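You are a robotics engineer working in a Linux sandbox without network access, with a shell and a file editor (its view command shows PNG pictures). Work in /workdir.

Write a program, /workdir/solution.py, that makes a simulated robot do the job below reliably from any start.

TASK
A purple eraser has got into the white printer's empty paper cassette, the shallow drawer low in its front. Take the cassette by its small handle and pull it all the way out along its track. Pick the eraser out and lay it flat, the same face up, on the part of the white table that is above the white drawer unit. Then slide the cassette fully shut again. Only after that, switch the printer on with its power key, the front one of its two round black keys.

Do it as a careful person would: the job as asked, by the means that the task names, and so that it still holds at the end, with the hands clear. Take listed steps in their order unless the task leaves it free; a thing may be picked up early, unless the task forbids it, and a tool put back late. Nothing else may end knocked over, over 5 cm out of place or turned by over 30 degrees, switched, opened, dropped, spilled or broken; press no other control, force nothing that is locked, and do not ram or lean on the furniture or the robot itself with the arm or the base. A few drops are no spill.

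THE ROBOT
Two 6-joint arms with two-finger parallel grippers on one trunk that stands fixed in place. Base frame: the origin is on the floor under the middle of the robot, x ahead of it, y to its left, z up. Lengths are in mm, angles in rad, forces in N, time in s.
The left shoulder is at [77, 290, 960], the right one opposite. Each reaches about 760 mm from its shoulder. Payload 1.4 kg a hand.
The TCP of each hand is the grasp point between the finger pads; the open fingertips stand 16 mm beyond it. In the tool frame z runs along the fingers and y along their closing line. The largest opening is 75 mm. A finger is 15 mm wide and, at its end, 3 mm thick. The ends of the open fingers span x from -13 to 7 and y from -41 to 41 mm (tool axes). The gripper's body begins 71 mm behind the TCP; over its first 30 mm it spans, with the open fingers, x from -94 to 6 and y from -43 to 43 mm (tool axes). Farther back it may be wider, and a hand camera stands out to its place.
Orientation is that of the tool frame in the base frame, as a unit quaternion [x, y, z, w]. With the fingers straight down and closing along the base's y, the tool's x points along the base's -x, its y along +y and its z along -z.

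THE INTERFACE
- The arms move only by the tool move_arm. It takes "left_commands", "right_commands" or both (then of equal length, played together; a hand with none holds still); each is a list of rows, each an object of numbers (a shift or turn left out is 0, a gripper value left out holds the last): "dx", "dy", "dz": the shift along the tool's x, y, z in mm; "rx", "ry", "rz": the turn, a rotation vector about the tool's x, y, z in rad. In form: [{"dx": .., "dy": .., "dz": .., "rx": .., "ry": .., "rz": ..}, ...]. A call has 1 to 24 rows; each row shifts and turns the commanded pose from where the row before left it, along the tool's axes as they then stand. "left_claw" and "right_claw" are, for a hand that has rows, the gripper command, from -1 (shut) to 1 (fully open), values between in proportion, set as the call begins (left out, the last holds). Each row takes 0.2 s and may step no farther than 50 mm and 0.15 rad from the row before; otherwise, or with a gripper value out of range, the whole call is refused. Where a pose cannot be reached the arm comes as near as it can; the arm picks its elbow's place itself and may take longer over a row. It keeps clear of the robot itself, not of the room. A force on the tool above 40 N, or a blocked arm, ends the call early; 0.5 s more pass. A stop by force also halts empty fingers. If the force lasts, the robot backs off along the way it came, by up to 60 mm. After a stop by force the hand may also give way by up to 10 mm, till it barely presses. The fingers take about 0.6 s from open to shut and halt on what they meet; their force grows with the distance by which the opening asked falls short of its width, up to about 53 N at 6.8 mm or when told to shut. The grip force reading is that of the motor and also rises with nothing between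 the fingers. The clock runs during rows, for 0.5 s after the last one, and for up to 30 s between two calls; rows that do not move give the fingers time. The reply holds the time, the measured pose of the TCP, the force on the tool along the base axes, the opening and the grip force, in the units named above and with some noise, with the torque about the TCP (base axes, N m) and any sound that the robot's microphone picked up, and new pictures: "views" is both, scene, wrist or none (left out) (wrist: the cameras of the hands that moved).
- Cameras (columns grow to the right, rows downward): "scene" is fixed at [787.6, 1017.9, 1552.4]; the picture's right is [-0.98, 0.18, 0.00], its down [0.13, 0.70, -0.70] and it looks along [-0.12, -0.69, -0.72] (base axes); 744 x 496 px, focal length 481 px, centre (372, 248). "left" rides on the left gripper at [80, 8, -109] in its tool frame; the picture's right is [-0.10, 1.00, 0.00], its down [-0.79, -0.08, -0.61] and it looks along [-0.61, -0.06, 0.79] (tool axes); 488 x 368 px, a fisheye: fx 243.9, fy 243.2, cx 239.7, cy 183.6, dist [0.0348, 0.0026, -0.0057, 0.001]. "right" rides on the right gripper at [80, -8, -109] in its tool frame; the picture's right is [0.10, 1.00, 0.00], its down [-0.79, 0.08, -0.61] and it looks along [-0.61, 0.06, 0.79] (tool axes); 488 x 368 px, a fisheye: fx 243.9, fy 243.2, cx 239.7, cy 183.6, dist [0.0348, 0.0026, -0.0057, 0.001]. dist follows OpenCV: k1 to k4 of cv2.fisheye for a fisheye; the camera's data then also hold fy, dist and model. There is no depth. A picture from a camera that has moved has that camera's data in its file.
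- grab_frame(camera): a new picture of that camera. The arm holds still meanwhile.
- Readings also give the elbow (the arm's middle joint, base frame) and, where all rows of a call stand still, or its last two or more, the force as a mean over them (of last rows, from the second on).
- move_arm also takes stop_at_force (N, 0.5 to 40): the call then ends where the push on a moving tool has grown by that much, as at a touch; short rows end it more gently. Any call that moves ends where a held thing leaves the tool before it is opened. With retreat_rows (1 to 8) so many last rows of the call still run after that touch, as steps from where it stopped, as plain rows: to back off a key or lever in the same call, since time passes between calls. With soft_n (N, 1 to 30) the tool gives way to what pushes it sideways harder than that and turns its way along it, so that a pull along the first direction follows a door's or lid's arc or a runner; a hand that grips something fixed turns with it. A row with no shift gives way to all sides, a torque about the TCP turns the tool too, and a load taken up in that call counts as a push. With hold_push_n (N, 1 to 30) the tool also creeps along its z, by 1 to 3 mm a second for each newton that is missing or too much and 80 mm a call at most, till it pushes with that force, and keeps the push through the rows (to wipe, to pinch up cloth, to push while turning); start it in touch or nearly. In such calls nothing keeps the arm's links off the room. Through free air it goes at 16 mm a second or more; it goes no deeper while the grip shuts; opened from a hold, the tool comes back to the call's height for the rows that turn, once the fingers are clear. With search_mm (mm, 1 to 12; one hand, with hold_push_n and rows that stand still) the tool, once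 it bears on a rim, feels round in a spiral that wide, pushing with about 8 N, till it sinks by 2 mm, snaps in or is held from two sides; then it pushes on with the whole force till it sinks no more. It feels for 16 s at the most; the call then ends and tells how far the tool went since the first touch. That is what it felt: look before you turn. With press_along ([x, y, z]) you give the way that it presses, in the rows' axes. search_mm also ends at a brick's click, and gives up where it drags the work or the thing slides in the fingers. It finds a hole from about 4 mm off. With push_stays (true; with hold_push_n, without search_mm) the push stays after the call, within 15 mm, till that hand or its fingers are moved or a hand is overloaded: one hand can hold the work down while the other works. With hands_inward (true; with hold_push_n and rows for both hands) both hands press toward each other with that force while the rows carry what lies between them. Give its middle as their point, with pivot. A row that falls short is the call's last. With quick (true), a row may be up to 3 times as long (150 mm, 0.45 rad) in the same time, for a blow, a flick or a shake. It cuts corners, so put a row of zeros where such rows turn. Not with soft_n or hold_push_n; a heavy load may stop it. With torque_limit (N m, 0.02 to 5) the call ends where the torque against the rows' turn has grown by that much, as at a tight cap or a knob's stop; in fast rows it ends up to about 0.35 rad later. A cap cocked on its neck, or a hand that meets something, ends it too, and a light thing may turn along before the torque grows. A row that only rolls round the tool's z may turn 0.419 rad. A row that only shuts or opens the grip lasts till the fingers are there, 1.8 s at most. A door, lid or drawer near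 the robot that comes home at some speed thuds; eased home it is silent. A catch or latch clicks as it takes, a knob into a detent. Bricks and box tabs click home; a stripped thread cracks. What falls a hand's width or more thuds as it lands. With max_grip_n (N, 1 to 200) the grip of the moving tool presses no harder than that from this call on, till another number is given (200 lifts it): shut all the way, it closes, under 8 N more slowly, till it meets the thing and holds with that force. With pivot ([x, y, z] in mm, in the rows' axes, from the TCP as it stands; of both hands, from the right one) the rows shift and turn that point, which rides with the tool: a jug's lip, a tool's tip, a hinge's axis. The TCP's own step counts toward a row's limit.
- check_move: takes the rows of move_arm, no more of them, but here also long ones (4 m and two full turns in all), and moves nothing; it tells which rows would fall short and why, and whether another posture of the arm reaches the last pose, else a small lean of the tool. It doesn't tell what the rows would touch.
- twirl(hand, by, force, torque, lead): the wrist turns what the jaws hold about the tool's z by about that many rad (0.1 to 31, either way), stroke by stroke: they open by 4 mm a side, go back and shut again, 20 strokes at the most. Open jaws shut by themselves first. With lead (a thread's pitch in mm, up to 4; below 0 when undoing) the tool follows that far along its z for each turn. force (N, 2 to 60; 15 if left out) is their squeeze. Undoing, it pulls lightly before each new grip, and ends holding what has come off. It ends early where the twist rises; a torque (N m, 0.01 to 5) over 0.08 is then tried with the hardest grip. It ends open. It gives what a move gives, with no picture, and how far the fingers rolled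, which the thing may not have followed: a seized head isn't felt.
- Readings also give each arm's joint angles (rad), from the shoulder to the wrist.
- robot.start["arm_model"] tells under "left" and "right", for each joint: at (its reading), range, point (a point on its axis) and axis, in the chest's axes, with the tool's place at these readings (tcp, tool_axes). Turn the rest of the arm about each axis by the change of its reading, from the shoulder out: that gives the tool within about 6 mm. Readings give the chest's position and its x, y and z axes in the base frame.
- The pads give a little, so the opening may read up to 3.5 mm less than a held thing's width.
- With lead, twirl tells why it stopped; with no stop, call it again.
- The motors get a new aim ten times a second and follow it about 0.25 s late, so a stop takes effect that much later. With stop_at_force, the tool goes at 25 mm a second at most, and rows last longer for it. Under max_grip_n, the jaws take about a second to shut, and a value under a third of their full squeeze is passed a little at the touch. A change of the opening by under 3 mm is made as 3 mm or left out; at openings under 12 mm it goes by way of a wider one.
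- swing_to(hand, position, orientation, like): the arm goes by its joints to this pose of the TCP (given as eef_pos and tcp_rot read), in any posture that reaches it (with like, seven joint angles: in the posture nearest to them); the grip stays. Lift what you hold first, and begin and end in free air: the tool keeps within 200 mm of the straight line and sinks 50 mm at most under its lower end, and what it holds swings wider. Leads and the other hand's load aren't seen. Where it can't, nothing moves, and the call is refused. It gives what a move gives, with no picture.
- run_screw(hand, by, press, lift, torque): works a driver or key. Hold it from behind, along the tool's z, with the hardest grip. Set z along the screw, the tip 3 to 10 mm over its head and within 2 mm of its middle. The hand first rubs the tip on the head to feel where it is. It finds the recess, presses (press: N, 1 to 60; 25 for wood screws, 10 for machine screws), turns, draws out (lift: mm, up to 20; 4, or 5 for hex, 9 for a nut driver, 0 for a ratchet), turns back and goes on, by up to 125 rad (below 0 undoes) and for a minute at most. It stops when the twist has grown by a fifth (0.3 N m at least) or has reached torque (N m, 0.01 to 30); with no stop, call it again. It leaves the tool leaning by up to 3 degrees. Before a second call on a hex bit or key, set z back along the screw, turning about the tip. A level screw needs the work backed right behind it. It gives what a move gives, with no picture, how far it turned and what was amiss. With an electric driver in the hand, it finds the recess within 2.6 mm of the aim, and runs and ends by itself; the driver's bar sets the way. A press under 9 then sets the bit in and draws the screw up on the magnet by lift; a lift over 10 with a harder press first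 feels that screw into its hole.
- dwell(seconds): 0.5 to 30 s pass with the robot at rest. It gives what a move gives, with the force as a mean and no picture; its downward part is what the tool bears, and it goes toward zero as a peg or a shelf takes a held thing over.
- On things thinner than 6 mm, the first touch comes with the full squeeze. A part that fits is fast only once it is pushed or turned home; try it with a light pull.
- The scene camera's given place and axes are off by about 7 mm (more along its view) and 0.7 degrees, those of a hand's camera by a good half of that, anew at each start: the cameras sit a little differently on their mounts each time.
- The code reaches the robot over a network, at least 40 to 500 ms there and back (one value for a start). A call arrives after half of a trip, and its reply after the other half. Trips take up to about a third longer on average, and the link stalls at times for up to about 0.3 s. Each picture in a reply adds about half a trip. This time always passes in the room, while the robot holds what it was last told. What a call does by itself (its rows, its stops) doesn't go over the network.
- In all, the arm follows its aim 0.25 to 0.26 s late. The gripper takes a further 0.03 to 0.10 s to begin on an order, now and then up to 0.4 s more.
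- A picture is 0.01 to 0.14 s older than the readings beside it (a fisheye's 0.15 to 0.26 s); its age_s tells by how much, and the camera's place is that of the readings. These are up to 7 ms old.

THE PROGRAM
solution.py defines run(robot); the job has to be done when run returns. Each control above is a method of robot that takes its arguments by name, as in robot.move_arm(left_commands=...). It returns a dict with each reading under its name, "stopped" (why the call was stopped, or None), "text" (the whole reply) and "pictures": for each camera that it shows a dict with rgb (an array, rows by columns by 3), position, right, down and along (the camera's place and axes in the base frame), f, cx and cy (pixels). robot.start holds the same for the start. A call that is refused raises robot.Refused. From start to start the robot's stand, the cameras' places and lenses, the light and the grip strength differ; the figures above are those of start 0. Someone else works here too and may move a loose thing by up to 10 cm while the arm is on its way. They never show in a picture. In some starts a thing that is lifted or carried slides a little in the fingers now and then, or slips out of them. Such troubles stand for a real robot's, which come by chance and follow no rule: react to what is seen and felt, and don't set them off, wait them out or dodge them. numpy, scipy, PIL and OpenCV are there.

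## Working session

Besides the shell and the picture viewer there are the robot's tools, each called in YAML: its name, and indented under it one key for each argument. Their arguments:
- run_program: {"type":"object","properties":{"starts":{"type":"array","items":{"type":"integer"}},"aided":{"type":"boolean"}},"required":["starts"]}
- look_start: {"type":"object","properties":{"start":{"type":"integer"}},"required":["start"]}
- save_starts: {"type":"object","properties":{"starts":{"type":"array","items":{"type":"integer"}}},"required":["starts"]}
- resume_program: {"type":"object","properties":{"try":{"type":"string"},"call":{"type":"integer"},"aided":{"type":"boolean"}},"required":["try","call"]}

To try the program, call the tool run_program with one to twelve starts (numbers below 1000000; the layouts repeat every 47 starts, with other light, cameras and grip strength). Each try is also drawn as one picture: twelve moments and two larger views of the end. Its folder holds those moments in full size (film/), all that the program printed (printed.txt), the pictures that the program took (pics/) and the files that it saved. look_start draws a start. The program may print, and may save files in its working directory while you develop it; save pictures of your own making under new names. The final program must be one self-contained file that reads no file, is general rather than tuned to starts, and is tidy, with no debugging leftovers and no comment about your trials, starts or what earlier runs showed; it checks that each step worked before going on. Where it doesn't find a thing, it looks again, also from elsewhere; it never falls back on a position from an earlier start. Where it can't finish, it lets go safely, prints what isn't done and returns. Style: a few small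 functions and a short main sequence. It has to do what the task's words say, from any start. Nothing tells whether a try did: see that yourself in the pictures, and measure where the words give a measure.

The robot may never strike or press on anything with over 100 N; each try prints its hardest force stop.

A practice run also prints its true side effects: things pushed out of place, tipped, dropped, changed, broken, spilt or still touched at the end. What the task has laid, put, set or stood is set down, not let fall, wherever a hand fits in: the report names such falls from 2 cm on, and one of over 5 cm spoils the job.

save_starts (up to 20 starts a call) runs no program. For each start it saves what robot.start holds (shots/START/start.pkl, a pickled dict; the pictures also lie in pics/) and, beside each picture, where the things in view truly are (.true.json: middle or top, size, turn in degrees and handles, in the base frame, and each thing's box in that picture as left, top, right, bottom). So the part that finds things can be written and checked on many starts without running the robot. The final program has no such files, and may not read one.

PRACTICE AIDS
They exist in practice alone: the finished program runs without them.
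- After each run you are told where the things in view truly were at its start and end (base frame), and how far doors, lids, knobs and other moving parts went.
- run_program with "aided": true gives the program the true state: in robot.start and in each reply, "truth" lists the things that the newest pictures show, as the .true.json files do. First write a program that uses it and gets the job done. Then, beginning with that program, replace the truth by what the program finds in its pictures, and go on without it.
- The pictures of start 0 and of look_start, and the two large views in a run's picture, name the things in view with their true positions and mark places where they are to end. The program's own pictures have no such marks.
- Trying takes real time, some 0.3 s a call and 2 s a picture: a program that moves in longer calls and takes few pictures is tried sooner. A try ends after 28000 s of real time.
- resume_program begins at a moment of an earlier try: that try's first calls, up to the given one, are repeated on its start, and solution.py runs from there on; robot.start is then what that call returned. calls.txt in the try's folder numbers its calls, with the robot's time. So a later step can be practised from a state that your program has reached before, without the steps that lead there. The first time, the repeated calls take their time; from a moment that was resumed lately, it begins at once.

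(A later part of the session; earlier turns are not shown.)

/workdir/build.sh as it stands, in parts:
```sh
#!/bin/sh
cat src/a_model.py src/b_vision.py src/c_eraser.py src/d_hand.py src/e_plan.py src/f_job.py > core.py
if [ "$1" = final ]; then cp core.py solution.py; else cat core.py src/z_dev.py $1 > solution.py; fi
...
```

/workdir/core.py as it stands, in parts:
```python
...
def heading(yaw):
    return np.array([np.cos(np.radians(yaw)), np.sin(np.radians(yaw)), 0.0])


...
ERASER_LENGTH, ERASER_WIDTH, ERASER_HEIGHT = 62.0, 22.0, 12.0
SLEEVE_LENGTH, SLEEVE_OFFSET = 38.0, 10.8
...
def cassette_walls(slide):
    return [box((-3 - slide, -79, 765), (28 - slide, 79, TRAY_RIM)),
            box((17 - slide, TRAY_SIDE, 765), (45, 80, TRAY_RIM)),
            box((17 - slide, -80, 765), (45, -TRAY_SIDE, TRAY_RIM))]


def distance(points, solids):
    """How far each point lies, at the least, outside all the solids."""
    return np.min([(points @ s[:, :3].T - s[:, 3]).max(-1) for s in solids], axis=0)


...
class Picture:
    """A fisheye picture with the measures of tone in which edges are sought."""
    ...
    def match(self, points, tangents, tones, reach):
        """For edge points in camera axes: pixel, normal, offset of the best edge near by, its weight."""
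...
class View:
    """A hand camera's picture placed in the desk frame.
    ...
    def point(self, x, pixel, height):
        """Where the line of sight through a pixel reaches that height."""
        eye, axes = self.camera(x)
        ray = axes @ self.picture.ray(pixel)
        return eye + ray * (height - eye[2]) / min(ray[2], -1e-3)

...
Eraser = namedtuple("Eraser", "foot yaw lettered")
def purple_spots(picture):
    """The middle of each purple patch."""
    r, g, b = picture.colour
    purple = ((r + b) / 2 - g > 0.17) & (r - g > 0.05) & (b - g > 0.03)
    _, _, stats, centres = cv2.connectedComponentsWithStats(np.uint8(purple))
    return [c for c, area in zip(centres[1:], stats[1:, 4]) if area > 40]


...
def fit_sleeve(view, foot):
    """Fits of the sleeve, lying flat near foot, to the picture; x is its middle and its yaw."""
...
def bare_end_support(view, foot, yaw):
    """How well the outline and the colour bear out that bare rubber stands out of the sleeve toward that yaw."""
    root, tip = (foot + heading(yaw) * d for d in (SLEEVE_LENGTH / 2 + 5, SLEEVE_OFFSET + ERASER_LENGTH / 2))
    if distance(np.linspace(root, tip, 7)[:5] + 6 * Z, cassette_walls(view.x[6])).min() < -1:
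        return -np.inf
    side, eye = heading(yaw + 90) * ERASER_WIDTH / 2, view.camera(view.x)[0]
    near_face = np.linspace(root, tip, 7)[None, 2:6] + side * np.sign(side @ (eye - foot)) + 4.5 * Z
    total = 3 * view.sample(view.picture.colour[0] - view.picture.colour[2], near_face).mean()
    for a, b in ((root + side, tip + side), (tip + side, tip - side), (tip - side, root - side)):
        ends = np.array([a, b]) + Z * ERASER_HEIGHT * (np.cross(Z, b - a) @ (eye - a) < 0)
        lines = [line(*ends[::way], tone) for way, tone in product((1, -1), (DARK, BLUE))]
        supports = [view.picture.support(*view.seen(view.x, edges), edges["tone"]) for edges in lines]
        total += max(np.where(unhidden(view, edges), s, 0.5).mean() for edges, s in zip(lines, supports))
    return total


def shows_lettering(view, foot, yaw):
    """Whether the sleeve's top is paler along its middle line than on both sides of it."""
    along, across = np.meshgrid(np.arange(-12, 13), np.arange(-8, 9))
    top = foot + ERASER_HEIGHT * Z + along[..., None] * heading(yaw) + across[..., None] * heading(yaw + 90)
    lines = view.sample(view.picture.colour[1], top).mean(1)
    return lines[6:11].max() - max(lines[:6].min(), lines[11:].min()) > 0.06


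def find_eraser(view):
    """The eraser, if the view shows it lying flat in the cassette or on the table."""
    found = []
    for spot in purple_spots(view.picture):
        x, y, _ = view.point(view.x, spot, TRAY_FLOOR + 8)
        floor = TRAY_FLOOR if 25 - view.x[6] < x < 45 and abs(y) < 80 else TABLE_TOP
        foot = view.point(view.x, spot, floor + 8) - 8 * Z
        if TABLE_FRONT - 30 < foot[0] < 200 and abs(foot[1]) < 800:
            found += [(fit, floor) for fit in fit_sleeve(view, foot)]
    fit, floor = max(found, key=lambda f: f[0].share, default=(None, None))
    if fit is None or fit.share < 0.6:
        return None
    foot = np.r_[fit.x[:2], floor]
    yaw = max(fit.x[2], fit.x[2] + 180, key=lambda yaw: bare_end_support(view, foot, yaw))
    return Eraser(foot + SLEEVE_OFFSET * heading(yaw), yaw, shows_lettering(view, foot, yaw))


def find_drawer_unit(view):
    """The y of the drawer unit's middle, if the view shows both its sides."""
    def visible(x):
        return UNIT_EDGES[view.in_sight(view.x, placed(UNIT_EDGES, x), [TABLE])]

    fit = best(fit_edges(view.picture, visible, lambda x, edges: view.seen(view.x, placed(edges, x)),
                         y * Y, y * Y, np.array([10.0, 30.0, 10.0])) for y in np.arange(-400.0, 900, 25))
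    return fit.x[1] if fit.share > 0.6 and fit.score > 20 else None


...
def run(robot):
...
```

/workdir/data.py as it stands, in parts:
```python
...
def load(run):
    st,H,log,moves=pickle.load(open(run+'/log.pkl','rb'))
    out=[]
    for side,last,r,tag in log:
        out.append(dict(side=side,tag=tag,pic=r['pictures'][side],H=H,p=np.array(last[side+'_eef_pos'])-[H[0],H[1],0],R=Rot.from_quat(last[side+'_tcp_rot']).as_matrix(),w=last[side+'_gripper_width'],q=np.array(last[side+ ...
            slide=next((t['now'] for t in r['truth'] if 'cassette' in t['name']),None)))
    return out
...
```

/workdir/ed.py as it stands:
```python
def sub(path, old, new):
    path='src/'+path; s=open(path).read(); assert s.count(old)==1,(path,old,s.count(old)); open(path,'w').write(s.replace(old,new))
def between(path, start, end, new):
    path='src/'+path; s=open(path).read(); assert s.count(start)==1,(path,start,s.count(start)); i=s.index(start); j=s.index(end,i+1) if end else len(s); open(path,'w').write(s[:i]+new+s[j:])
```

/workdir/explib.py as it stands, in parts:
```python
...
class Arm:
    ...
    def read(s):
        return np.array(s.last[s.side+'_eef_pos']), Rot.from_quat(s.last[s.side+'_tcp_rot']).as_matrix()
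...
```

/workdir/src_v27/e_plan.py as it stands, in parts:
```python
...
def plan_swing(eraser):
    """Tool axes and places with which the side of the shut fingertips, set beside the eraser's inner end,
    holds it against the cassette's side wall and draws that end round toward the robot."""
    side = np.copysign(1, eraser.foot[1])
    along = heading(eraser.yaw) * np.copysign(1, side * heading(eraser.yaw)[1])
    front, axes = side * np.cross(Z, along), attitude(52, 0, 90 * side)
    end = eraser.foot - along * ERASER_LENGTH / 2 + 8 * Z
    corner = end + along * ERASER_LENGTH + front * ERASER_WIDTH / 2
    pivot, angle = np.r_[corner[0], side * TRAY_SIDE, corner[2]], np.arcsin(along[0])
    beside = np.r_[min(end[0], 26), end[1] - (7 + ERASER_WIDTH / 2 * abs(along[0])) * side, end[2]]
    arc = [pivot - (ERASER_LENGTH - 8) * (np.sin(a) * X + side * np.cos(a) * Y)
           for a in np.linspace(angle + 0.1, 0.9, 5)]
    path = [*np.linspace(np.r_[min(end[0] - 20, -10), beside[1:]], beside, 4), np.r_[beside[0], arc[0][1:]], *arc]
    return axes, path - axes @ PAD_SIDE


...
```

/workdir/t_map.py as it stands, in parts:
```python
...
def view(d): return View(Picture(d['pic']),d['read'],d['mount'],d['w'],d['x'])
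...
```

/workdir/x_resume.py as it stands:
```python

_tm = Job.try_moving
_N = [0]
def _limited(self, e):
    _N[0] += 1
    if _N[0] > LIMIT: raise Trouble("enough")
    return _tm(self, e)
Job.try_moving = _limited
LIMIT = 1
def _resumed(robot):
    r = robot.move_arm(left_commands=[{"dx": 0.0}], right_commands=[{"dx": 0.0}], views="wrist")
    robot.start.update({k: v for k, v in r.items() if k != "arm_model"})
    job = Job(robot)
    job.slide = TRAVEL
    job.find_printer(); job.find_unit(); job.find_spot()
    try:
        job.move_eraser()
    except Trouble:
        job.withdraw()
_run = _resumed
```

View /workdir/pics/f031.png

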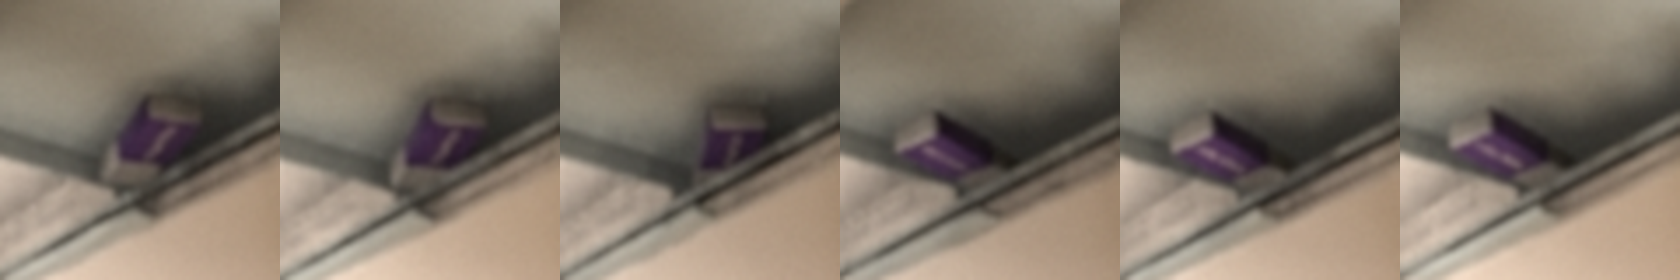

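```bash
cd /workdir; cat > e1.py <<'E'
from ed import sub, between
sub('c_eraser.py','''    if distance(np.linspace(root, tip, 7)[:5] + 6 * Z, cassette_walls(view.x[6])).min() < -1:
        return -np.inf
''','')
sub('c_eraser.py','''def find_eraser(view):''','''def clear_of_walls(view, foot, yaw):
    """Whether the eraser can lie with its sleeve at foot and its bare end toward that yaw."""
    axis = np.outer(SLEEVE_OFFSET + np.linspace(-0.45, 0.45, 30) * ERASER_LENGTH, heading(yaw))
    return distance(foot + axis + 6 * Z, cassette_walls(view.x[6])).min() > -1


def find_eraser(view):''')
s=open('src/c_eraser.py').read()
a=s.index('            found += [(fit, floor)'); b=s.index('def find_drawer_unit')
s=s[:a]+'''            found += [(fit, floor) for fit in fit_sleeve(view, foot) if fit.share >= 0.6]
    for fit, floor in sorted(found, key=lambda f: -f[0].share):
        foot = np.r_[fit.x[:2], floor]
        yaws = [yaw for yaw in (fit.x[2], fit.x[2] + 180) if clear_of_walls(view, foot, yaw)]
        if yaws:
            yaw = max(yaws, key=lambda yaw: bare_end_support(view, foot, yaw))
            return Eraser(foot + SLEEVE_OFFSET * heading(yaw), yaw, shows_lettering(view, foot, yaw))
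    return None


'''+s[b:]
open('src/c_eraser.py','w').write(s)
E
python3 e1.py; rm e1.py; ./build.sh
cat > t_reg2.py <<'E'
import pickle,glob,sys,numpy as np
import core, solution_v27 as old
from multiprocessing import Pool
np.set_printoptions(precision=0,suppress=True,linewidth=160)
def one(run):
    out=[]; L=pickle.load(open(run+'/looks.pkl','rb'))
    for i,d in enumerate(L):
        if 'pick' in d['who'] or 'sightings' in d['who']:
            v=core.View(core.Picture(d['pic']),d['read'],d['mount'],d['w'],d['x'] if d['ok'] else d['x0'])
            a,b=old.find_eraser(v),core.find_eraser(v)
            if (a is None) or (b is None) or abs(a.yaw-b.yaw)>1:
                F=sorted([f for s in core.purple_spots(v.picture) for f in core.fit_sleeve(v,v.point(v.x,s,777)-8*core.Z) if abs(f.x[0])<99 and abs(f.x[1])<99],key=lambda f:-f.share)
                out.append(f"{run[5:]} {i} {d['who'][:4]} {a and (*a.foot[:2].round().tolist(),round(a.yaw))} -> {b and (*b.foot[:2].round().tolist(),round(b.yaw))} {[(round(float(f.share),2),round(f.score),round(f.x[2])) for f in F[:3]]}")
    return out
if __name__=='__main__':
    runs=[r for r in sorted(glob.glob('runs/02[5-9]_start*')+glob.glob('runs/03*_start*')) if glob.glob(r+'/looks.pkl')]
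    with Pool(2) as p: R=p.map(one,runs,1)
    print('\n'.join(l for r in R for l in r))
E
OMP_NUM_THREADS=1 OPENBLAS_NUM_THREADS=1 python3 t_reg2.py; grep -n " 16[0-9]\.\| 17[0-4]\." runs/032_start332/calls.txt | cut -c1-80 | head -5; head -3 runs/032_start332/calls.txt | cut -c1-100
```

```text
1166 solution.py
104:104 160.8 s move_arm
105:105 169.9 s move_arm
106:106 173.6 s move_arm
1 2.4 s move_arm
2 3.3 s move_arm
3 5.5 s move_armmultiprocessing.pool.RemoteTraceback: 
"""
Traceback (most recent call last):
  File "/workdir/t_reg2.py", line 13, in one
    out.append(f"{run[5:]} {i} {d['who'][:4]} {a and (*a.foot[:2].round().tolist(),round(a.yaw))} -> {b and (*b.foot[:2].round().tolist(),round(b.yaw))} {[(round(float(f.share),2),round(f.score),round(f.x[2])) for f in F[:3]]}")
                                                                                                                                                                                    ~~~~~^^^^^^^^^
OverflowError: cannot convert float infinity to integer
"""

The above exception was the direct cause of the following exception:

Traceback (most recent call last):
  File "/workdir/t_reg2.py", line 17, in <module>
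    with Pool(2) as p: R=p.map(one,runs,1)
                         ~~~~~^^^^^^^^^^^^
OverflowError: cannot convert float infinity to integer
```

```bash
cd /workdir; sed -i 's/round(f.score),round(f.x\[2\])/round(max(f.score,-99)),round(f.x[2])/' t_reg2.py; OMP_NUM_THREADS=1 OPENBLAS_NUM_THREADS=1 python3 t_reg2.py 2>&1 | cut -c1-170
```

```text
031_start300 13 pick None -> None [(0.51, 11, 89), (0.51, 11, 89), (0.51, 11, 89)]
031_start300 15 pick None -> None [(0.51, 11, 89), (0.5, 10, 89), (0.5, 10, 89)]
031_start307 12 look None -> None [(0.54, 6, 51), (0.54, 6, 56), (0.47, 5, 119)]
031_start310 10 look (-53.0, 51.0, 86) -> (-55.0, 29.0, 266) [(0.89, 27, 86), (0.89, 26, 86), (0.89, 26, 86)]
032_start331 14 look None -> None [(0.56, 8, 113), (0.49, 7, 123), (0.47, 8, 141)]
032_start331 17 look None -> None [(0.56, 6, 130), (0.52, 6, 129), (0.0, -99, 0)]
032_start331 18 look None -> None [(0.0, -99, 0), (0.0, -99, 15), (0.0, -99, 30)]
032_start331 19 look None -> None []
032_start331 20 look None -> None [(0.47, 5, 137), (0.0, -99, 0), (0.0, -99, 15)]
032_start331 21 look None -> None [(0.0, -99, 0), (0.0, -99, 15), (0.0, -99, 30)]
032_start331 22 look None -> None []
032_start332 24 look (6.0, -73.0, 273) -> (8.0, -59.0, 348) [(0.81, 15, 93), (0.8, 15, 93), (0.79, 15, 94)]
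032_start332 26 look (4.0, -73.0, 270) -> (6.0, -60.0, 344) [(0.85, 16, 90), (0.83, 15, 91), (0.81, 14, 90)]
032_start332 28 look (2.0, -73.0, 267) -> (5.0, -60.0, 346) [(0.86, 17, 87), (0.85, 17, 84), (0.84, 16, 85)]
032_start332 30 look (1.0, -74.0, 267) -> (5.0, -59.0, 347) [(0.87, 16, 87), (0.87, 16, 88), (0.86, 16, 87)]
032_start332 32 look (2.0, -73.0, 270) -> (5.0, -60.0, -14) [(0.86, 16, 90), (0.84, 16, 91), (0.84, 15, 88)]
032_start332 34 look (2.0, -73.0, 272) -> (5.0, -59.0, 347) [(0.84, 16, 92), (0.8, 15, 91), (0.78, 15, 88)]
032_start332 36 look (0.0, -74.0, 262) -> (5.0, -60.0, 346) [(0.84, 16, 82), (0.83, 16, 83), (0.82, 15, 85)]
032_start332 38 look (2.0, -73.0, 270) -> (5.0, -60.0, -13) [(0.81, 14, 90), (0.8, 15, 86), (0.78, 15, 84)]
032_start334 10 look (-52.0, 51.0, 85) -> (-54.0, 29.0, 265) [(0.94, 28, 85), (0.94, 28, 86), (0.93, 29, 86)]
```

```bash
cd /workdir; cat > e1.py <<'E'
from ed import sub
sub('e_plan.py','''    beside = np.r_[min(end[0], 26), end[1] - (7 + ERASER_WIDTH / 2 * abs(along[0])) * side, end[2]]''',
'''    beside = np.r_[min(end[0] + 7, 26), end[1] - (7 + ERASER_WIDTH / 2 * abs(along[0])) * side, end[2]]''')
E
python3 e1.py; rm e1.py; sed -i 's/^LIMIT = 1/LIMIT = 2/' x_resume.py; ./build.sh x_resume.py
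```

```text
1186 solution.py
```

resume_program:
  try: "032_start332"
  call: 104

```text
start 332: the program ran to its end; ended at 320 s after 103 calls; force stops 0; side effects: none; picture: runs/033_start332/film.png
truly, at the start (base frame, mm): printer paper cassette middle [750.0, -133.0, 770.0], slid to 0.0 (shut 0.0, open 125.0); white table top [750.0, 380.0, 757.0], turned -90.0 degrees; printer power key middle [724.0, -25.0, 817.0], slid to -0.0 (shut 0.0, open 2.0)
truly, at the end (base frame, mm): printer paper cassette middle [624.0, -133.0, 770.0], slid to 124.9 (shut 0.0, open 125.0); eraser middle [617.0, -98.0, 775.0], turned -39.0 degrees; white table top [750.0, 380.0, 757.0], turned -90.0 degrees; printer power key middle [723.0, -26.0, 817.0], slid to -0.0 (shut 0.0, open 2.0); roll end cap middle [582.0, -552.0, 908.0], turned -90.0 degrees; roll end cap middle [584.0, -604.0, 909.0], turned -90.0 degrees; hole punch lever middle [710.0, 162.0, 815.0], turned to -0.0 degrees (shut 0.0, open 16.0)
truly, parts that move: printer paper cassette slides from 0 (shut) to 125 (open) mm: 0 at the start, 0 to 125 on the way, 124.9 at the end; printer power key slides from 0 (shut) to 2 (open) mm: -0 at the start, -0 to -0 on the way, -0 at the end; hole punch lever turns from 0 (shut) to 16 (open) degrees: -0 at the start, -0 to -0 on the way, -0 at the end; printer print key slides from 0 (shut) to 2 (open) mm: -0 at the start, -0 to -0 on the way, -0 at the end; stapler arm turns from 0 (shut) to 9 (open) degrees: -0 at the start, -0 to -0 on the way, -0 at the end; printer lid turns from 0 (shut) to 85 (open) degrees: -0 at the start, -0 to -0 on the way, -0 at the end; top white drawer unit drawer slides from 0 (shut) to 265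 (open) mm: 0 at the start, 0 to 0 on the way, 0 at the end; swatch book cover turns from 0 (shut) to 180 (open) degrees: -0 at the start, -0 to -0 on the way, -0 at the end
trouble: enough
```

```bash
cd /workdir; grep -a "PLAN\|ERASER\| swing_out<" runs/033_start332/dev.txt | sed 's/<try_moving//; s/  */ /g; s/ w 0.0.*//' | cut -c1-110
```

```text
 ERASER Eraser(foot=array([ 14.6, -44.1, 769. ]), yaw=np.float64(271.86759583531926), lettered=np.True_)
 PLAN [ 15. -44.] 272 swing 6s
206.3 r swing_out cmd [ 341. 21.7 -138.4] got [338.4 173.9 -35.7] at [ -0.1 9.5 917.9] F [-10. -4. 2.]
 HOVER swing_out 8.2
222.2 r swing_out cmd [-2.5 -1.6 -8.2] got [-3.1 -1.2 -9.9] at [-20. 2.1 782.7] F [ 2. 1. -1.]
223.5 r swing_out cmd [10.7 -0.4 1.7] got [ 9.2 -0.5 1. ] at [-10.8 1.6 783.7] F [-6. -1. 2.]
225.1 r swing_out cmd [11.7 0.1 0.7] got [11.7 0.2 0. ] at [ 0.9 1.8 783.7] F [-8. -2. 1.]
226.4 r swing_out cmd [10.2 -0.1 0.7] got [10. -0.4 1.6] at [ 10.9 1.4 785.3] F [-6. -3. 2.]
227.9 r swing_out cmd [ 0.2 -16. -0.9] got [ 3.3 -9.8 -3.4] at [ 14.2 -8.4 781.9] F [ 6. 4. -1.]
230.0 r swing_out cmd [-26.2 -6.2 2.4] got [-23.6 -0.1 0.3] at [ -9.4 -8.5 782.2] F [ 6. 4. -3.]
231.5 r swing_out cmd [-12.5 -8.6 2.2] got [-12.7 -0.2 0.3] at [-22.1 -8.7 782.5] F [ 6. 6. -3.]
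233.1 r swing_out cmd [ -9.3 -12.5 1.9] got [-9.3 -1.4 3. ] at [-31.4 -10.1 785.5] F [ 7. 7. -3.]
234.8 r swing_out cmd [ -8.3 -17.1 -1.2] got [-5.6 -1.9 6.5] at [-37. -12. 792.] F [ 5. 7. -1.]
237.0 r swing_out cmd [ -9.7 -22.6 -8. ] got [-5.1 -2.5 6.5] at [-42.1 -14.5 798.5] F [ 4. 10. -1.]
238.7 r swing_out cmd [-11.8 15. 9.2] got [-11.8 2. 1.1] at [-53.9 -12.5 799.6] F [ 4. 7. -2.]
 ERASER Eraser(foot=array([-34.5, -30.5, 769. ]), yaw=np.float64(258.34254582197775), lettered=np.True_)
 PLAN [-34. -31.] 258 right [ 36. -12. 0. 0. 0. 0. 1.] to [-52. 32.] 2s
 ERASER Eraser(foot=array([-35.1, -29.7, 769. ]), yaw=np.float64(257.78589186722485), lettered=np.True_)
 ERASER Eraser(foot=array([-47.3, 34.6, 769. ]), yaw=np.float64(318.1180628443491), lettered=np.True_)
```

```bash
cd /workdir; python3 - <<'E'
import glob,re,numpy as np
for f in sorted(glob.glob('runs/03[123]_start*/dev.txt')):
    T=open(f).read().split('\n'); cur=None; n=0
    for l in T:
        if 'PLAN' in l:
            p=re.sub(r'\s+',' ',l.split('PLAN')[1])[:15]
            if cur and n<3: print(f[5:17],cur[0],'->',p,'short',cur[1][-7:-1],'z',cur[2][-4:-1])
            cur=[p,[],[]] if 'swing' in l else None; n+='swing' in l
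        m=re.match(r'\S+ r swing_out<\S+ cmd \[(.*?)\] got \[(.*?)\] at \[(.*?)\]',l)
        if m and cur:
            c,g,a=[np.array(s.split(),float) for s in m.groups()]
            side=np.sign(float(re.findall(r'-?\d+',cur[0])[1]))
            cur[1].append(int(round((c-g)[1]*side))); cur[2].append(int(a[2]))
E
```

```text
031_start300  [-22. -44.] 27 ->  [-24. -47.] 31 short [6, 6, 5, -15, -4, 1] z [785, 785, 783]
031_start302  [-11. -44.] 27 ->  [-10. -45.] 30 short [6, 5, -6, -6, -2, 1] z [783, 784, 785]
031_start303  [ 1. -38.] 271 ->  [ -3. -44.] 30 short [7, 4, 4, -11, -4, 1] z [781, 785, 784]
031_start307  [25. 48.] 304  ->  [27. 45.] 329  short [10, 9, 2, -13, -3, 2] z [781, 781, 781]
031_start307  [27. 45.] 329  ->  [24. 46.] 220  short [23, 16, 1, -30, -3, 2] z [781, 781, 782]
031_start311  [29. -1.] 270  ->  [ 25. -43.] 30 short [9, 4, -2, -7, -4, 0] z [781, 785, 783]
031_start311  [ 25. -43.] 30 ->  [ 19. -59.] -1 short [12, 5, 1, -5, -10, -2] z [781, 782, 785]
032_start326  [-11. -45.] 26 ->  [-16. -45.] 30 short [5, 5, 5, -11, -6, 1] z [781, 784, 782]
032_start327  [ -0. -40.] 27 ->  [ -4. -45.] 30 short [5, 4, 3, -9, -3, 1] z [784, 785, 783]
032_start328  [13. 40.] 267  ->  [11. 44.] 230  short [7, 6, 6, -14, -2, -1] z [781, 781, 787]
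032_start330  [-10. 41.] 270 ->  [-14. 44.] 236 short [5, 4, 4, -8, -2, -1] z [782, 783, 787]
032_start331  [29. 41.] 271  ->  [22. 48.] 322  short [5, 4, 3, -5, -2, 1] z [782, 785, 783]
032_start331  [22. 48.] 322  ->  [24. 50.] 209  short [19, 18, 5, -31, -1, -1] z [783, 783, 784]
032_start332  [ 15. -44.] 27 ->  [ 12. -43.] 29 short [7, 6, 7, -14, -7, 1] z [782, 782, 782]
032_start332  [ 12. -43.] 29 ->  [ 16. -43.] 29 short [7, 0, -4, -2, 0, -1] z [782, 782, 782]
033_start332  [ 15. -44.] 27 ->  [-34. -31.] 25 short [6, 6, 8, 11, 15, 20] z [785, 792, 798]
```

```bash
cd /workdir; sed -i 's/min(end\[0\] + 7, 26)/min(end[0] + 5, 26)/' src/e_plan.py; ./build.sh x_resume.py; awk '$2>212 && $2<228' runs/032_start332/calls.txt
```

```text
1186 solution.py
134 214.0 s move_arm
135 215.0 s move_arm
136 223.7 s move_arm
137 227.2 s move_arm
```

resume_program:
  try: "032_start332"
  call: 135

```text
start 332: the program ran to its end; ended at 378 s after 106 calls; force stops 0; side effects: none; picture: runs/034_start332/film.png
truly, at the start (base frame, mm): printer paper cassette middle [750.0, -133.0, 770.0], slid to 0.0 (shut 0.0, open 125.0); white table top [750.0, 380.0, 757.0], turned -90.0 degrees; printer power key middle [724.0, -25.0, 817.0], slid to -0.0 (shut 0.0, open 2.0)
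truly, at the end (base frame, mm): printer paper cassette middle [628.0, -133.0, 770.0], slid to 121.1 (shut 0.0, open 125.0); eraser middle [640.0, -139.0, 775.0], turned -15.0 degrees; white table top [750.0, 380.0, 757.0], turned -90.0 degrees; printer power key middle [723.0, -26.0, 817.0], slid to -0.0 (shut 0.0, open 2.0); roll end cap middle [582.0, -552.0, 908.0], turned -90.0 degrees; roll end cap middle [584.0, -604.0, 909.0], turned -90.0 degrees; hole punch lever middle [710.0, 162.0, 815.0], turned to -0.0 degrees (shut 0.0, open 16.0)
truly, parts that move: printer paper cassette slides from 0 (shut) to 125 (open) mm: 0 at the start, 0 to 124.2 on the way, 121.1 at the end; printer power key slides from 0 (shut) to 2 (open) mm: -0 at the start, -0 to -0 on the way, -0 at the end; printer print key slides from 0 (shut) to 2 (open) mm: -0 at the start, -0 to -0 on the way, -0 at the end; hole punch lever turns from 0 (shut) to 16 (open) degrees: -0 at the start, -0 to -0 on the way, -0 at the end; printer lid turns from 0 (shut) to 85 (open) degrees: -0 at the start, -0 to -0 on the way, -0 at the end; swatch book cover turns from 0 (shut) to 180 (open) degrees: -0 at the start, -0 to -0 on the way, -0 at the end; stapler arm turns from 0 (shut) to 9 (open) degrees: -0 at the start, -0 to -0 on the way, -0 at the end; top white drawer unit drawer slides from 0 (shut) to 265 (open) mm: 0 at the start, 0 to 0 on the way, 0 at the end
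trouble: the right hand meets something on its way down
trouble: enough
```

resume_program:
  try: "032_start332"
  call: 104

```text
start 332: the program ran to its end; ended at 323 s after 103 calls; force stops 0; side effects: none; picture: runs/035_start332/film.png
truly, at the start (base frame, mm): printer paper cassette middle [750.0, -133.0, 770.0], slid to 0.0 (shut 0.0, open 125.0); white table top [750.0, 380.0, 757.0], turned -90.0 degrees; printer power key middle [724.0, -25.0, 817.0], slid to -0.0 (shut 0.0, open 2.0)
truly, at the end (base frame, mm): printer paper cassette middle [628.0, -133.0, 770.0], slid to 121.4 (shut 0.0, open 125.0); eraser middle [646.0, -144.0, 775.0], turned -29.0 degrees; white table top [750.0, 380.0, 757.0], turned -90.0 degrees; printer power key middle [723.0, -26.0, 817.0], slid to -0.0 (shut 0.0, open 2.0); roll end cap middle [582.0, -552.0, 908.0], turned -90.0 degrees; roll end cap middle [584.0, -604.0, 909.0], turned -90.0 degrees; hole punch lever middle [710.0, 162.0, 815.0], turned to -0.0 degrees (shut 0.0, open 16.0)
truly, parts that move: printer paper cassette slides from 0 (shut) to 125 (open) mm: 0 at the start, 0 to 124.1 on the way, 121.4 at the end; printer power key slides from 0 (shut) to 2 (open) mm: -0 at the start, -0 to -0 on the way, -0 at the end; printer print key slides from 0 (shut) to 2 (open) mm: -0 at the start, -0 to -0 on the way, -0 at the end; hole punch lever turns from 0 (shut) to 16 (open) degrees: -0 at the start, -0 to -0 on the way, -0 at the end; printer lid turns from 0 (shut) to 85 (open) degrees: -0 at the start, -0 to -0 on the way, -0 at the end; stapler arm turns from 0 (shut) to 9 (open) degrees: -0 at the start, -0 to -0 on the way, -0 at the end; top white drawer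 unit drawer slides from 0 (shut) to 265 (open) mm: 0 at the start, 0 to 0 on the way, 0 at the end; swatch book cover turns from 0 (shut) to 180 (open) degrees: -0 at the start, -0 to -0 on the way, -0 at the end
trouble: enough
```

```bash
cd /workdir; for r in 034 035; do grep -a "PLAN\|ERASER\|TROUBLE" runs/${r}_start332/dev.txt | sed 's/<try_moving//; s/  */ /g; s/ w 0.0.*//' | cut -c1-100; grep -a " swing_out<" runs/${r}_start332/dev.txt | grep -av HOVER | sed 's/.* at //; s/ w 0.0.*//; s/  */ /g' | sed -n 5,11p | tr '\n' ';'; echo; done
```

```text
 ERASER Eraser(foot=array([ 12.9, -43.2, 769. ]), yaw=np.float64(290.79168537073735), lettered=np.Tr
 PLAN [ 13. -43.] 291 swing 6s
 ERASER Eraser(foot=array([ 8.3, -58. , 769. ]), yaw=np.float64(343.92591665440295), lettered=np.Tru
 PLAN [ 8. -58.] 344 right [ 39. -16. 0. 22. 0. 43. 0.] to [-24. -6.] 1s
 ERASER Eraser(foot=array([ 9.4, -56.8, 769. ]), yaw=np.float64(-17.41642107373704), lettered=np.Tru
 TROUBLE the right hand meets something on its way down
 ERASER Eraser(foot=array([-25.7, -6.8, 769. ]), yaw=np.float64(343.0278388928863), lettered=np.True
 TROUBLE enough
[ -3. 4.3 785.8] F [-6. -2. 2.];[ 1.9 -9.2 782.6] F [ 2. 3. -2.];[-18.6 -16.7 782.7] F [ 4. 4. -2.];[-26.5 -32.4 782.6] F [ 5. 2. -2.];[-31.2 -30.8 782.6] F [ 5. 1. -1.];[-35.2 -30.9 782.5] F [ 6. 3. -3.];[-40. -33.1 782.8] F [ 5. 2. -2.];
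 ERASER Eraser(foot=array([ 14.7, -44.1, 769. ]), yaw=np.float64(271.4023599461375), lettered=np.Tru
 PLAN [ 15. -44.] 271 swing 6s
 ERASER Eraser(foot=array([ 3.7, -46.6, 769. ]), yaw=np.float64(312.5832254065433), lettered=np.True
 PLAN [ 4. -47.] 313 right [ 42. -27. 20. 15. 0. 35. 0.] to [-32. -7.] 1s
 ERASER Eraser(foot=array([ 4.3, -46.1, 769. ]), yaw=np.float64(313.12982560256506), lettered=np.Tru
 ERASER Eraser(foot=array([-19.2, -11.1, 769. ]), yaw=np.float64(330.79522791607224), lettered=np.Tr
 TROUBLE enough
[ 9.3 1.3 784.6] F [-11. -5. 4.];[ 13.4 -9.6 782.2] F [ 5. 3. -1.];[ -9.6 -11. 782.4] F [ 6. 4. -3.];[-22.1 -11.3 782.5] F [ 6. 3. -4.];[-36.1 -14.9 782.4] F [ 3. 5. -2.];[-40.6 -40.5 782.4] F [ 5. 3. -3.];[-48.7 -40.8 782.3] F [ 4. 3. -3.];
```

```bash
cd /workdir; n=$(grep -an "meets something" runs/034_start332/dev.txt | head -1 | cut -d: -f1); sed -n "$((n-19)),$((n+12))p" runs/034_start332/dev.txt | sed 's/<try_moving//; s/  */ /g; s/ el .*//' | cut -c1-120
```

```text
331.2 r pick cmd [13.3 -5.6 -0.2] got [13.6 -5.9 -0.2] at [-18.7 -48.9 785.5] F [-8. -2. 2.] w 38.0 0.1
332.1 r sink_to<pick cmd [-0.3 -0.1 -1. ] got [0.1 0. 0. ] at [-18.6 -48.9 785.5] F [-8. -1. 2.] w 38.0 0.1
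333.1 r sink_to<pick cmd [-0.3 -0.1 -1. ] got [ 0. 0. -0.1] at [-18.6 -48.9 785.4] F [-8. -1. 3.] w 38.0 0.0
334.0 r sink_to<pick cmd [-0.3 -0.1 -0.9] got [ 0.1 -0.1 -0.1] at [-18.5 -49. 785.3] F [-8. -1. 3.] w 38.0 0.1
336.6 r grip<pick cmd [0. 0. 0.] got [ 1.5 -1.5 0.3] at [-17. -50.5 785.6] F [-6. -1. 2.] w 21.2 27.8
339.1 r pick cmd [-41.5 11.9 10.8] got [-38.8 8.5 1.1] at [-55.8 -42. 786.7] F [10. 2. -2.] w 20.9 27.1
340.4 r rise_to<carry cmd [ 7.1 2.2 24.4] got [-3.1 0.2 10.7] at [-58.9 -41.8 797.4] F [ 4. 1. -3.] w 21.2 28.3
341.6 r rise_to<carry cmd [ 3.8 1.2 13.6] got [ 3.1 0.8 11.5] at [-55.8 -41. 808.9] F [-1. -1. -3.] w 21.2 27.7
342.9 r glide<carry cmd [ 3.5 43.1 2.2] got [ 6.9 45.3 19.3] at [-48.9 4.3 828.2] F [-12. -6. 0.] w 21.2 28.0
343.8 r line_up<carry cmd [7.7 2.1 0.5] got [9.4 2.8 5.6] at [-39.5 7.1 833.8] F [2. 0. 1.] w 21.2 27.6
344.9 r sink_to<carry cmd [ -2.6 -1. -12.8] got [-0.2 -0.6 -7.7] at [-39.7 6.5 826.1] F [3. 0. 3.] w 21.2 28.1
346.1 r sink_to<carry cmd [-1.8 -0.7 -8.1] got [ 1.2 0.1 -0.8] at [-38.5 6.6 825.3] F [-7. -4. 3.] w 20.9 28.1
347.0 r sink_to<carry cmd [-1.7 -0.7 -7.7] got [ 0.3 0.1 -2.1] at [-38.2 6.7 823.2] F [-6. -2. 4.] w 20.9 27.4
348.0 r line_up<carry cmd [-4.1 -0.7 0.4] got [ 0.1 0. -0.5] at [-38.1 6.7 822.7] F [2. 2. 4.] w 20.9 27.6
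348.9 r line_up<carry cmd [-4.3 -0.8 0.4] got [-0.2 -0.9 -2. ] at [-38.3 5.8 820.7] F [4. 3. 2.] w 20.9 27.7
349.9 r line_up<carry cmd [-4.6 -0. 0.3] got [-2.4 0.1 -0.1] at [-40.7 5.9 820.6] F [3. 2. 2.] w 20.9 27.4
350.8 r line_up<carry cmd [-2.2 -0.2 0.3] got [-1.7 0.2 -0.3] at [-42.4 6.1 820.3] F [2. 2. 2.] w 20.9 27.5
352.1 r sink_to<carry cmd [ -3.8 -1.5 -16.6] got [-0.9 -0.2 -1.8] at [-43.3 5.9 818.5] F [-5. -3. 5.] w 20.9 27.5
353.4 r sink_to<carry cmd [ -3.6 -1.4 -15.6] got [-0.4 0.6 -3.3] at [-43.7 6.5 815.2] F [0. 0. 7.] w 20.9 27.0
 TROUBLE the right hand meets something on its way down
 HOVER carry 30.7
354.3 r sink_to<let_go cmd [-0.7 -0.3 -3. ] got [-0.1 -0.5 -3.9] at [-43.8 6. 811.3] F [-4. -1. 6.] w 21.2 28.1
355.3 r sink_to<let_go cmd [-0.7 -0.3 -3. ] got [ 0.3 -0.4 -2. ] at [-43.5 5.6 809.3] F [-5. -1. 7.] w 21.2 28.2
356.3 r sink_to<let_go cmd [-0.7 -0.3 -3. ] got [-0.6 1.5 -2.4] at [-44.1 7.1 806.9] F [-10. -3. 7.] w 21.2 28.4
357.2 r sink_to<let_go cmd [-0.7 -0.3 -3. ] got [ 0.1 -1.2 -0.1] at [-44. 5.9 806.8] F [-2. -1. 7.] w 21.2 28.7
358.3 r sink_to<let_go cmd [-0.8 -0.3 -3. ] got [-12.4 -4.6 -21.5] at [-56.4 1.3 785.3] F [-8. -3. 5.] w 21.2 29.5
359.2 r sink_to<let_go cmd [-0.9 -0.3 -3. ] got [-0.2 0.4 0.1] at [-56.6 1.7 785.4] F [ 1. -0. 5.] w 21.2 28.2
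360.1 r sink_to<let_go cmd [-0.9 -0.3 -3. ] got [ 0.1 0. -0.3] at [-56.5 1.7 785.1] F [-5. -3. 6.] w 21.2 28.8
361.1 r sink_to<let_go cmd [-0.9 -0.3 -3. ] got [0.2 0.4 0.1] at [-56.3 2.1 785.2] F [6. 2. 7.] w 21.2 27.7
363.0 r grip<let_go cmd [0. 0. 0.] got [ 0. 1.2 -0.8] at [-56.3 3.3 784.4] F [2. 1. 7.] w 37.1 0.0
366.0 r rise_to<let_go cmd [27. 10.6 95.6] got [ 2.1 2.5 44.7] at [-54.2 5.8 829.1] F [ 1. 0. -2.] w 37.1 0.1
367.9 r rise_to<let_go cmd [10.6 4.1 51. ] got [ 9.8 3.5 54.6] at [-44.4 9.3 883.7] F [8. 4. 0.] w 37.1 0.2
```

```bash
cd /workdir && cat build.sh && wc -l src/*.py && cat src/e_plan.py
```

```text
#!/bin/sh
cat src/a_model.py src/b_vision.py src/c_eraser.py src/d_hand.py src/e_plan.py src/f_job.py > core.py
if [ "$1" = final ]; then cp core.py solution.py; else cat core.py src/z_dev.py $1 > solution.py; fi
python3 -m py_compile solution.py && wc -l solution.py
  188 src/a_model.py
  204 src/b_vision.py
  119 src/c_eraser.py
  179 src/d_hand.py
  136 src/e_plan.py
  280 src/f_job.py
   60 src/z_dev.py
 1166 total


# ---------------------------------------------------------------- choosing a grasp

FINGERTIP = np.array([(7.4, 0, 12), (3, 0, 15.3), (-3, 0, 16), (-10, 0, 11)])
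FINGER_FRONT = np.r_[np.linspace((7.4, 2, 12), (7.8, 6.3, -15), 8), np.linspace((7.8, 7.7, -19), (7.8, 22, -56), 11)]
FINGER_BACK = np.linspace((-10, 2, 11), (-83, 18, -56), 19)
FINGER = np.vstack([FINGER_FRONT * [1, 0, 1], *np.linspace(FINGER_FRONT, FINGER_BACK, 12)])
PAD, PAD_SIDE, CAMERA_BODY = np.array([(0, 0, 12), (7.4, 0, 12), (89, 0, -121)])
TRAY_MIDDLE, RELAY_SPOT = np.array([-45.0, 0, TRAY_FLOOR]), np.array([-52.0, 32, TRAY_FLOOR])
RELAY_YAW, LANE_X, LANE_YAW, LAY_YAW, PRINTER_END = -40, -50.0, -35, 0, 170


def pose_at(foot, pitch, yaw):
    """The pose in which the middle of the pads is over the point foot and the fingertips just clear it."""
    axes = attitude(pitch, yaw)
    return foot - np.r_[axes[:2] @ PAD, (FINGERTIP @ axes[2]).min() - 1.5], axes


def has_room(position, axes, opening, slide, margin=2):
    """Whether the fingers, the gap between them and the camera keep clear of printer, cassette and table."""
    finger, things = FINGER + Y * opening / 2, [*PRINTER, LID_LIP, *cassette_walls(slide)]
    gap = FINGERTIP[0] + np.outer(np.linspace(-0.5, 0.5, 15), Y * opening)
    fingers = position + np.vstack([finger, gap, finger * [1, -1, 1]]) @ axes.T
    return distance(fingers, things).min() > margin and distance(position + axes @ CAMERA_BODY, [TABLE, *things]) > 18


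def far_edge(middle, yaw):
    """The greatest x of the eraser."""
    return middle[0] + np.abs(heading(yaw)[:2]) @ [ERASER_LENGTH, ERASER_WIDTH] / 2


class Grasp(namedtuple("Grasp", "hand pitch yaw skew short aside run_up by_ends")):
    """A grasp by the eraser's ends or across it, askew at first and off its middle by short and aside.

    Where the fingers can't come straight down, they go in level over the last run_up mm.
    """

    @property
    def width(self):
        return ERASER_LENGTH if self.by_ends else ERASER_WIDTH

    @property
    def opening(self):
        angle = np.radians(abs(self.skew))
        return min(self.width / np.cos(angle) + 24 * np.tan(angle) + 16, 75)

    @property
    def cost(self):
        return (abs(self.skew) * (1 + 2 * self.by_ends) + abs(self.pitch - 39) + 25 * self.by_ends
                + 0.3 * abs(self.yaw) + 2 * abs(self.short) + 15 * abs(self.aside))

    def taking(self, foot, back=0):
        ahead = heading(self.yaw - self.skew)
        return pose_at(foot - (self.short + back) * ahead + self.aside * np.cross(Z, ahead), self.pitch, self.yaw)

    def holding(self, foot, yaw):
        return pose_at(foot - self.short * heading(yaw), self.pitch, yaw)

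    def overhang(self, position):
        """How far, with the hand at that position, the held eraser reaches in under the printer's front."""
        middle = position + attitude(self.pitch, self.yaw) @ PAD + self.short * heading(self.yaw)
        return max(far_edge(middle, self.yaw + 90 * self.by_ends) - 8, 0) * (middle[1] < PRINTER_END)

    def resembles(self, other):
        return self.hand is other.hand and abs(self.yaw - other.yaw) < 18

    def reaches(self, pose, slide, least_bend):
        return has_room(*pose, self.opening, slide, 1) and self.hand.bend(*pose) > least_bend

    def sinks_to(self, pose, slide):
        return all(has_room(*self.hand.raised(*pose, by), self.opening, slide, 2 + by / 10) for by in range(0, 50, 10))


def grasps(hand, eraser):
    """All the grasps worth trying with that hand."""
    run_up = max(far_edge(eraser.foot, eraser.yaw) + 2, 0) * (eraser.foot[1] < PRINTER_END)
    across = [*product([0, 2], range(-30, 31, 5), (0, -15, 15, 22), (0, -4, 4)),
              *product([0, 2], (-38, 38), [18], (0, -4, 4))]
    by_ends = product([1, 3], (-10, -5, 0, 5, 10), (0, -4, -8, -12, 4, 8, 11), (0, -4, 4))
    for (quarter, skew, short, aside), pitch in product([*across, *by_ends], range(27, 61, 3)):
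        yaw = (eraser.yaw + 90 * quarter + skew + 180) % 360 - 180
        if abs(yaw) < 100 and (quarter % 2 == 0 or abs(short) + 0.6 * abs(skew) <= 12):
            yield Grasp(hand, pitch, yaw, skew, short, aside, run_up, quarter % 2)


def moves(left, right, eraser, spot):
    """(grasp, target, yaw there): straight to the spot, else to where the eraser is easier to take."""
    choices = sorted([*grasps(left, eraser), *grasps(right, eraser)], key=lambda grasp: grasp.cost)
    firm = [grasp for grasp in choices if grasp.aside == 0 and abs(grasp.short) <= (4 if grasp.by_ends else 15)]
    relayed, centred = (np.linalg.norm(eraser.foot - place) < 15 for place in (RELAY_SPOT, TRAY_MIDDLE))
    yield from ((grasp, spot, LAY_YAW) for grasp in firm if grasp.hand is left and grasp.pitch < 55)
    if not relayed:
        yield from ((grasp, RELAY_SPOT, RELAY_YAW + 90 * grasp.by_ends) for grasp in firm if grasp.hand is right)
    yield from ((grasp, spot, LAY_YAW) for grasp in firm if grasp.hand is left)
    if not relayed and not centred:
        yield from ((grasp, TRAY_MIDDLE + grasp.short * heading(grasp.yaw), grasp.yaw) for grasp in choices)


def plan_move(left, right, eraser, spot, slide, failed):
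    """The first move that has not failed twice, has room and is within reach at both its ends, or None."""
    for least_bend in (0.9, 0.7):
        for grasp, target, yaw in moves(left, right, eraser, spot):
            if sum(map(grasp.resembles, failed)) < 2 \
                    and grasp.reaches(grasp.taking(eraser.foot), slide, least_bend) \
                    and grasp.reaches(grasp.holding(target, yaw), slide, least_bend) \
                    and grasp.sinks_to(grasp.taking(eraser.foot, grasp.run_up), slide) \
                    and grasp.sinks_to(grasp.holding(target, yaw), slide):
                return grasp, target, yaw
    return None


def plan_swing(eraser):
    """Tool axes and places with which the side of the shut fingertips, set beside the eraser's inner end,
    holds it against the cassette's side wall and draws that end round toward the robot."""
    side = np.copysign(1, eraser.foot[1])
    along = heading(eraser.yaw) * np.copysign(1, side * heading(eraser.yaw)[1])
    front, axes = side * np.cross(Z, along), attitude(52, 0, 90 * side)
    end = eraser.foot - along * ERASER_LENGTH / 2 + 8 * Z
    corner = end + along * ERASER_LENGTH + front * ERASER_WIDTH / 2
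    pivot, angle = np.r_[corner[0], side * TRAY_SIDE, corner[2]], np.arcsin(along[0])
    beside = np.r_[min(end[0] + 5, 26), end[1] - (7 + ERASER_WIDTH / 2 * abs(along[0])) * side, end[2]]
    arc = [pivot - (ERASER_LENGTH - 8) * (np.sin(a) * X + side * np.cos(a) * Y)
           for a in np.linspace(angle + 0.1, 0.9, 5)]
    path = [*np.linspace(np.r_[min(end[0] - 20, -10), beside[1:]], beside, 4), np.r_[beside[0], arc[0][1:]], *arc]
    return axes, path - axes @ PAD_SIDE


def plan_press(left, right):
    """The hand, and the pose in which its shut fingertips touch the power key."""
    for least_bend, pitch, (hand, yaw) in product((1.0, 0.85, 0.7), range(39, 70, 3), ((left, -22), (right, 22))):
        axes = attitude(pitch, yaw)
        position = POWER_KEY - min(FINGERTIP @ axes.T, key=lambda tip: tip[2])
        if hand.bend(position, axes) > least_bend and has_room(position + 3 * Z, axes, 0, 0):
            return hand, (position, axes)
    raise Trouble("no hand reaches the power key")
```

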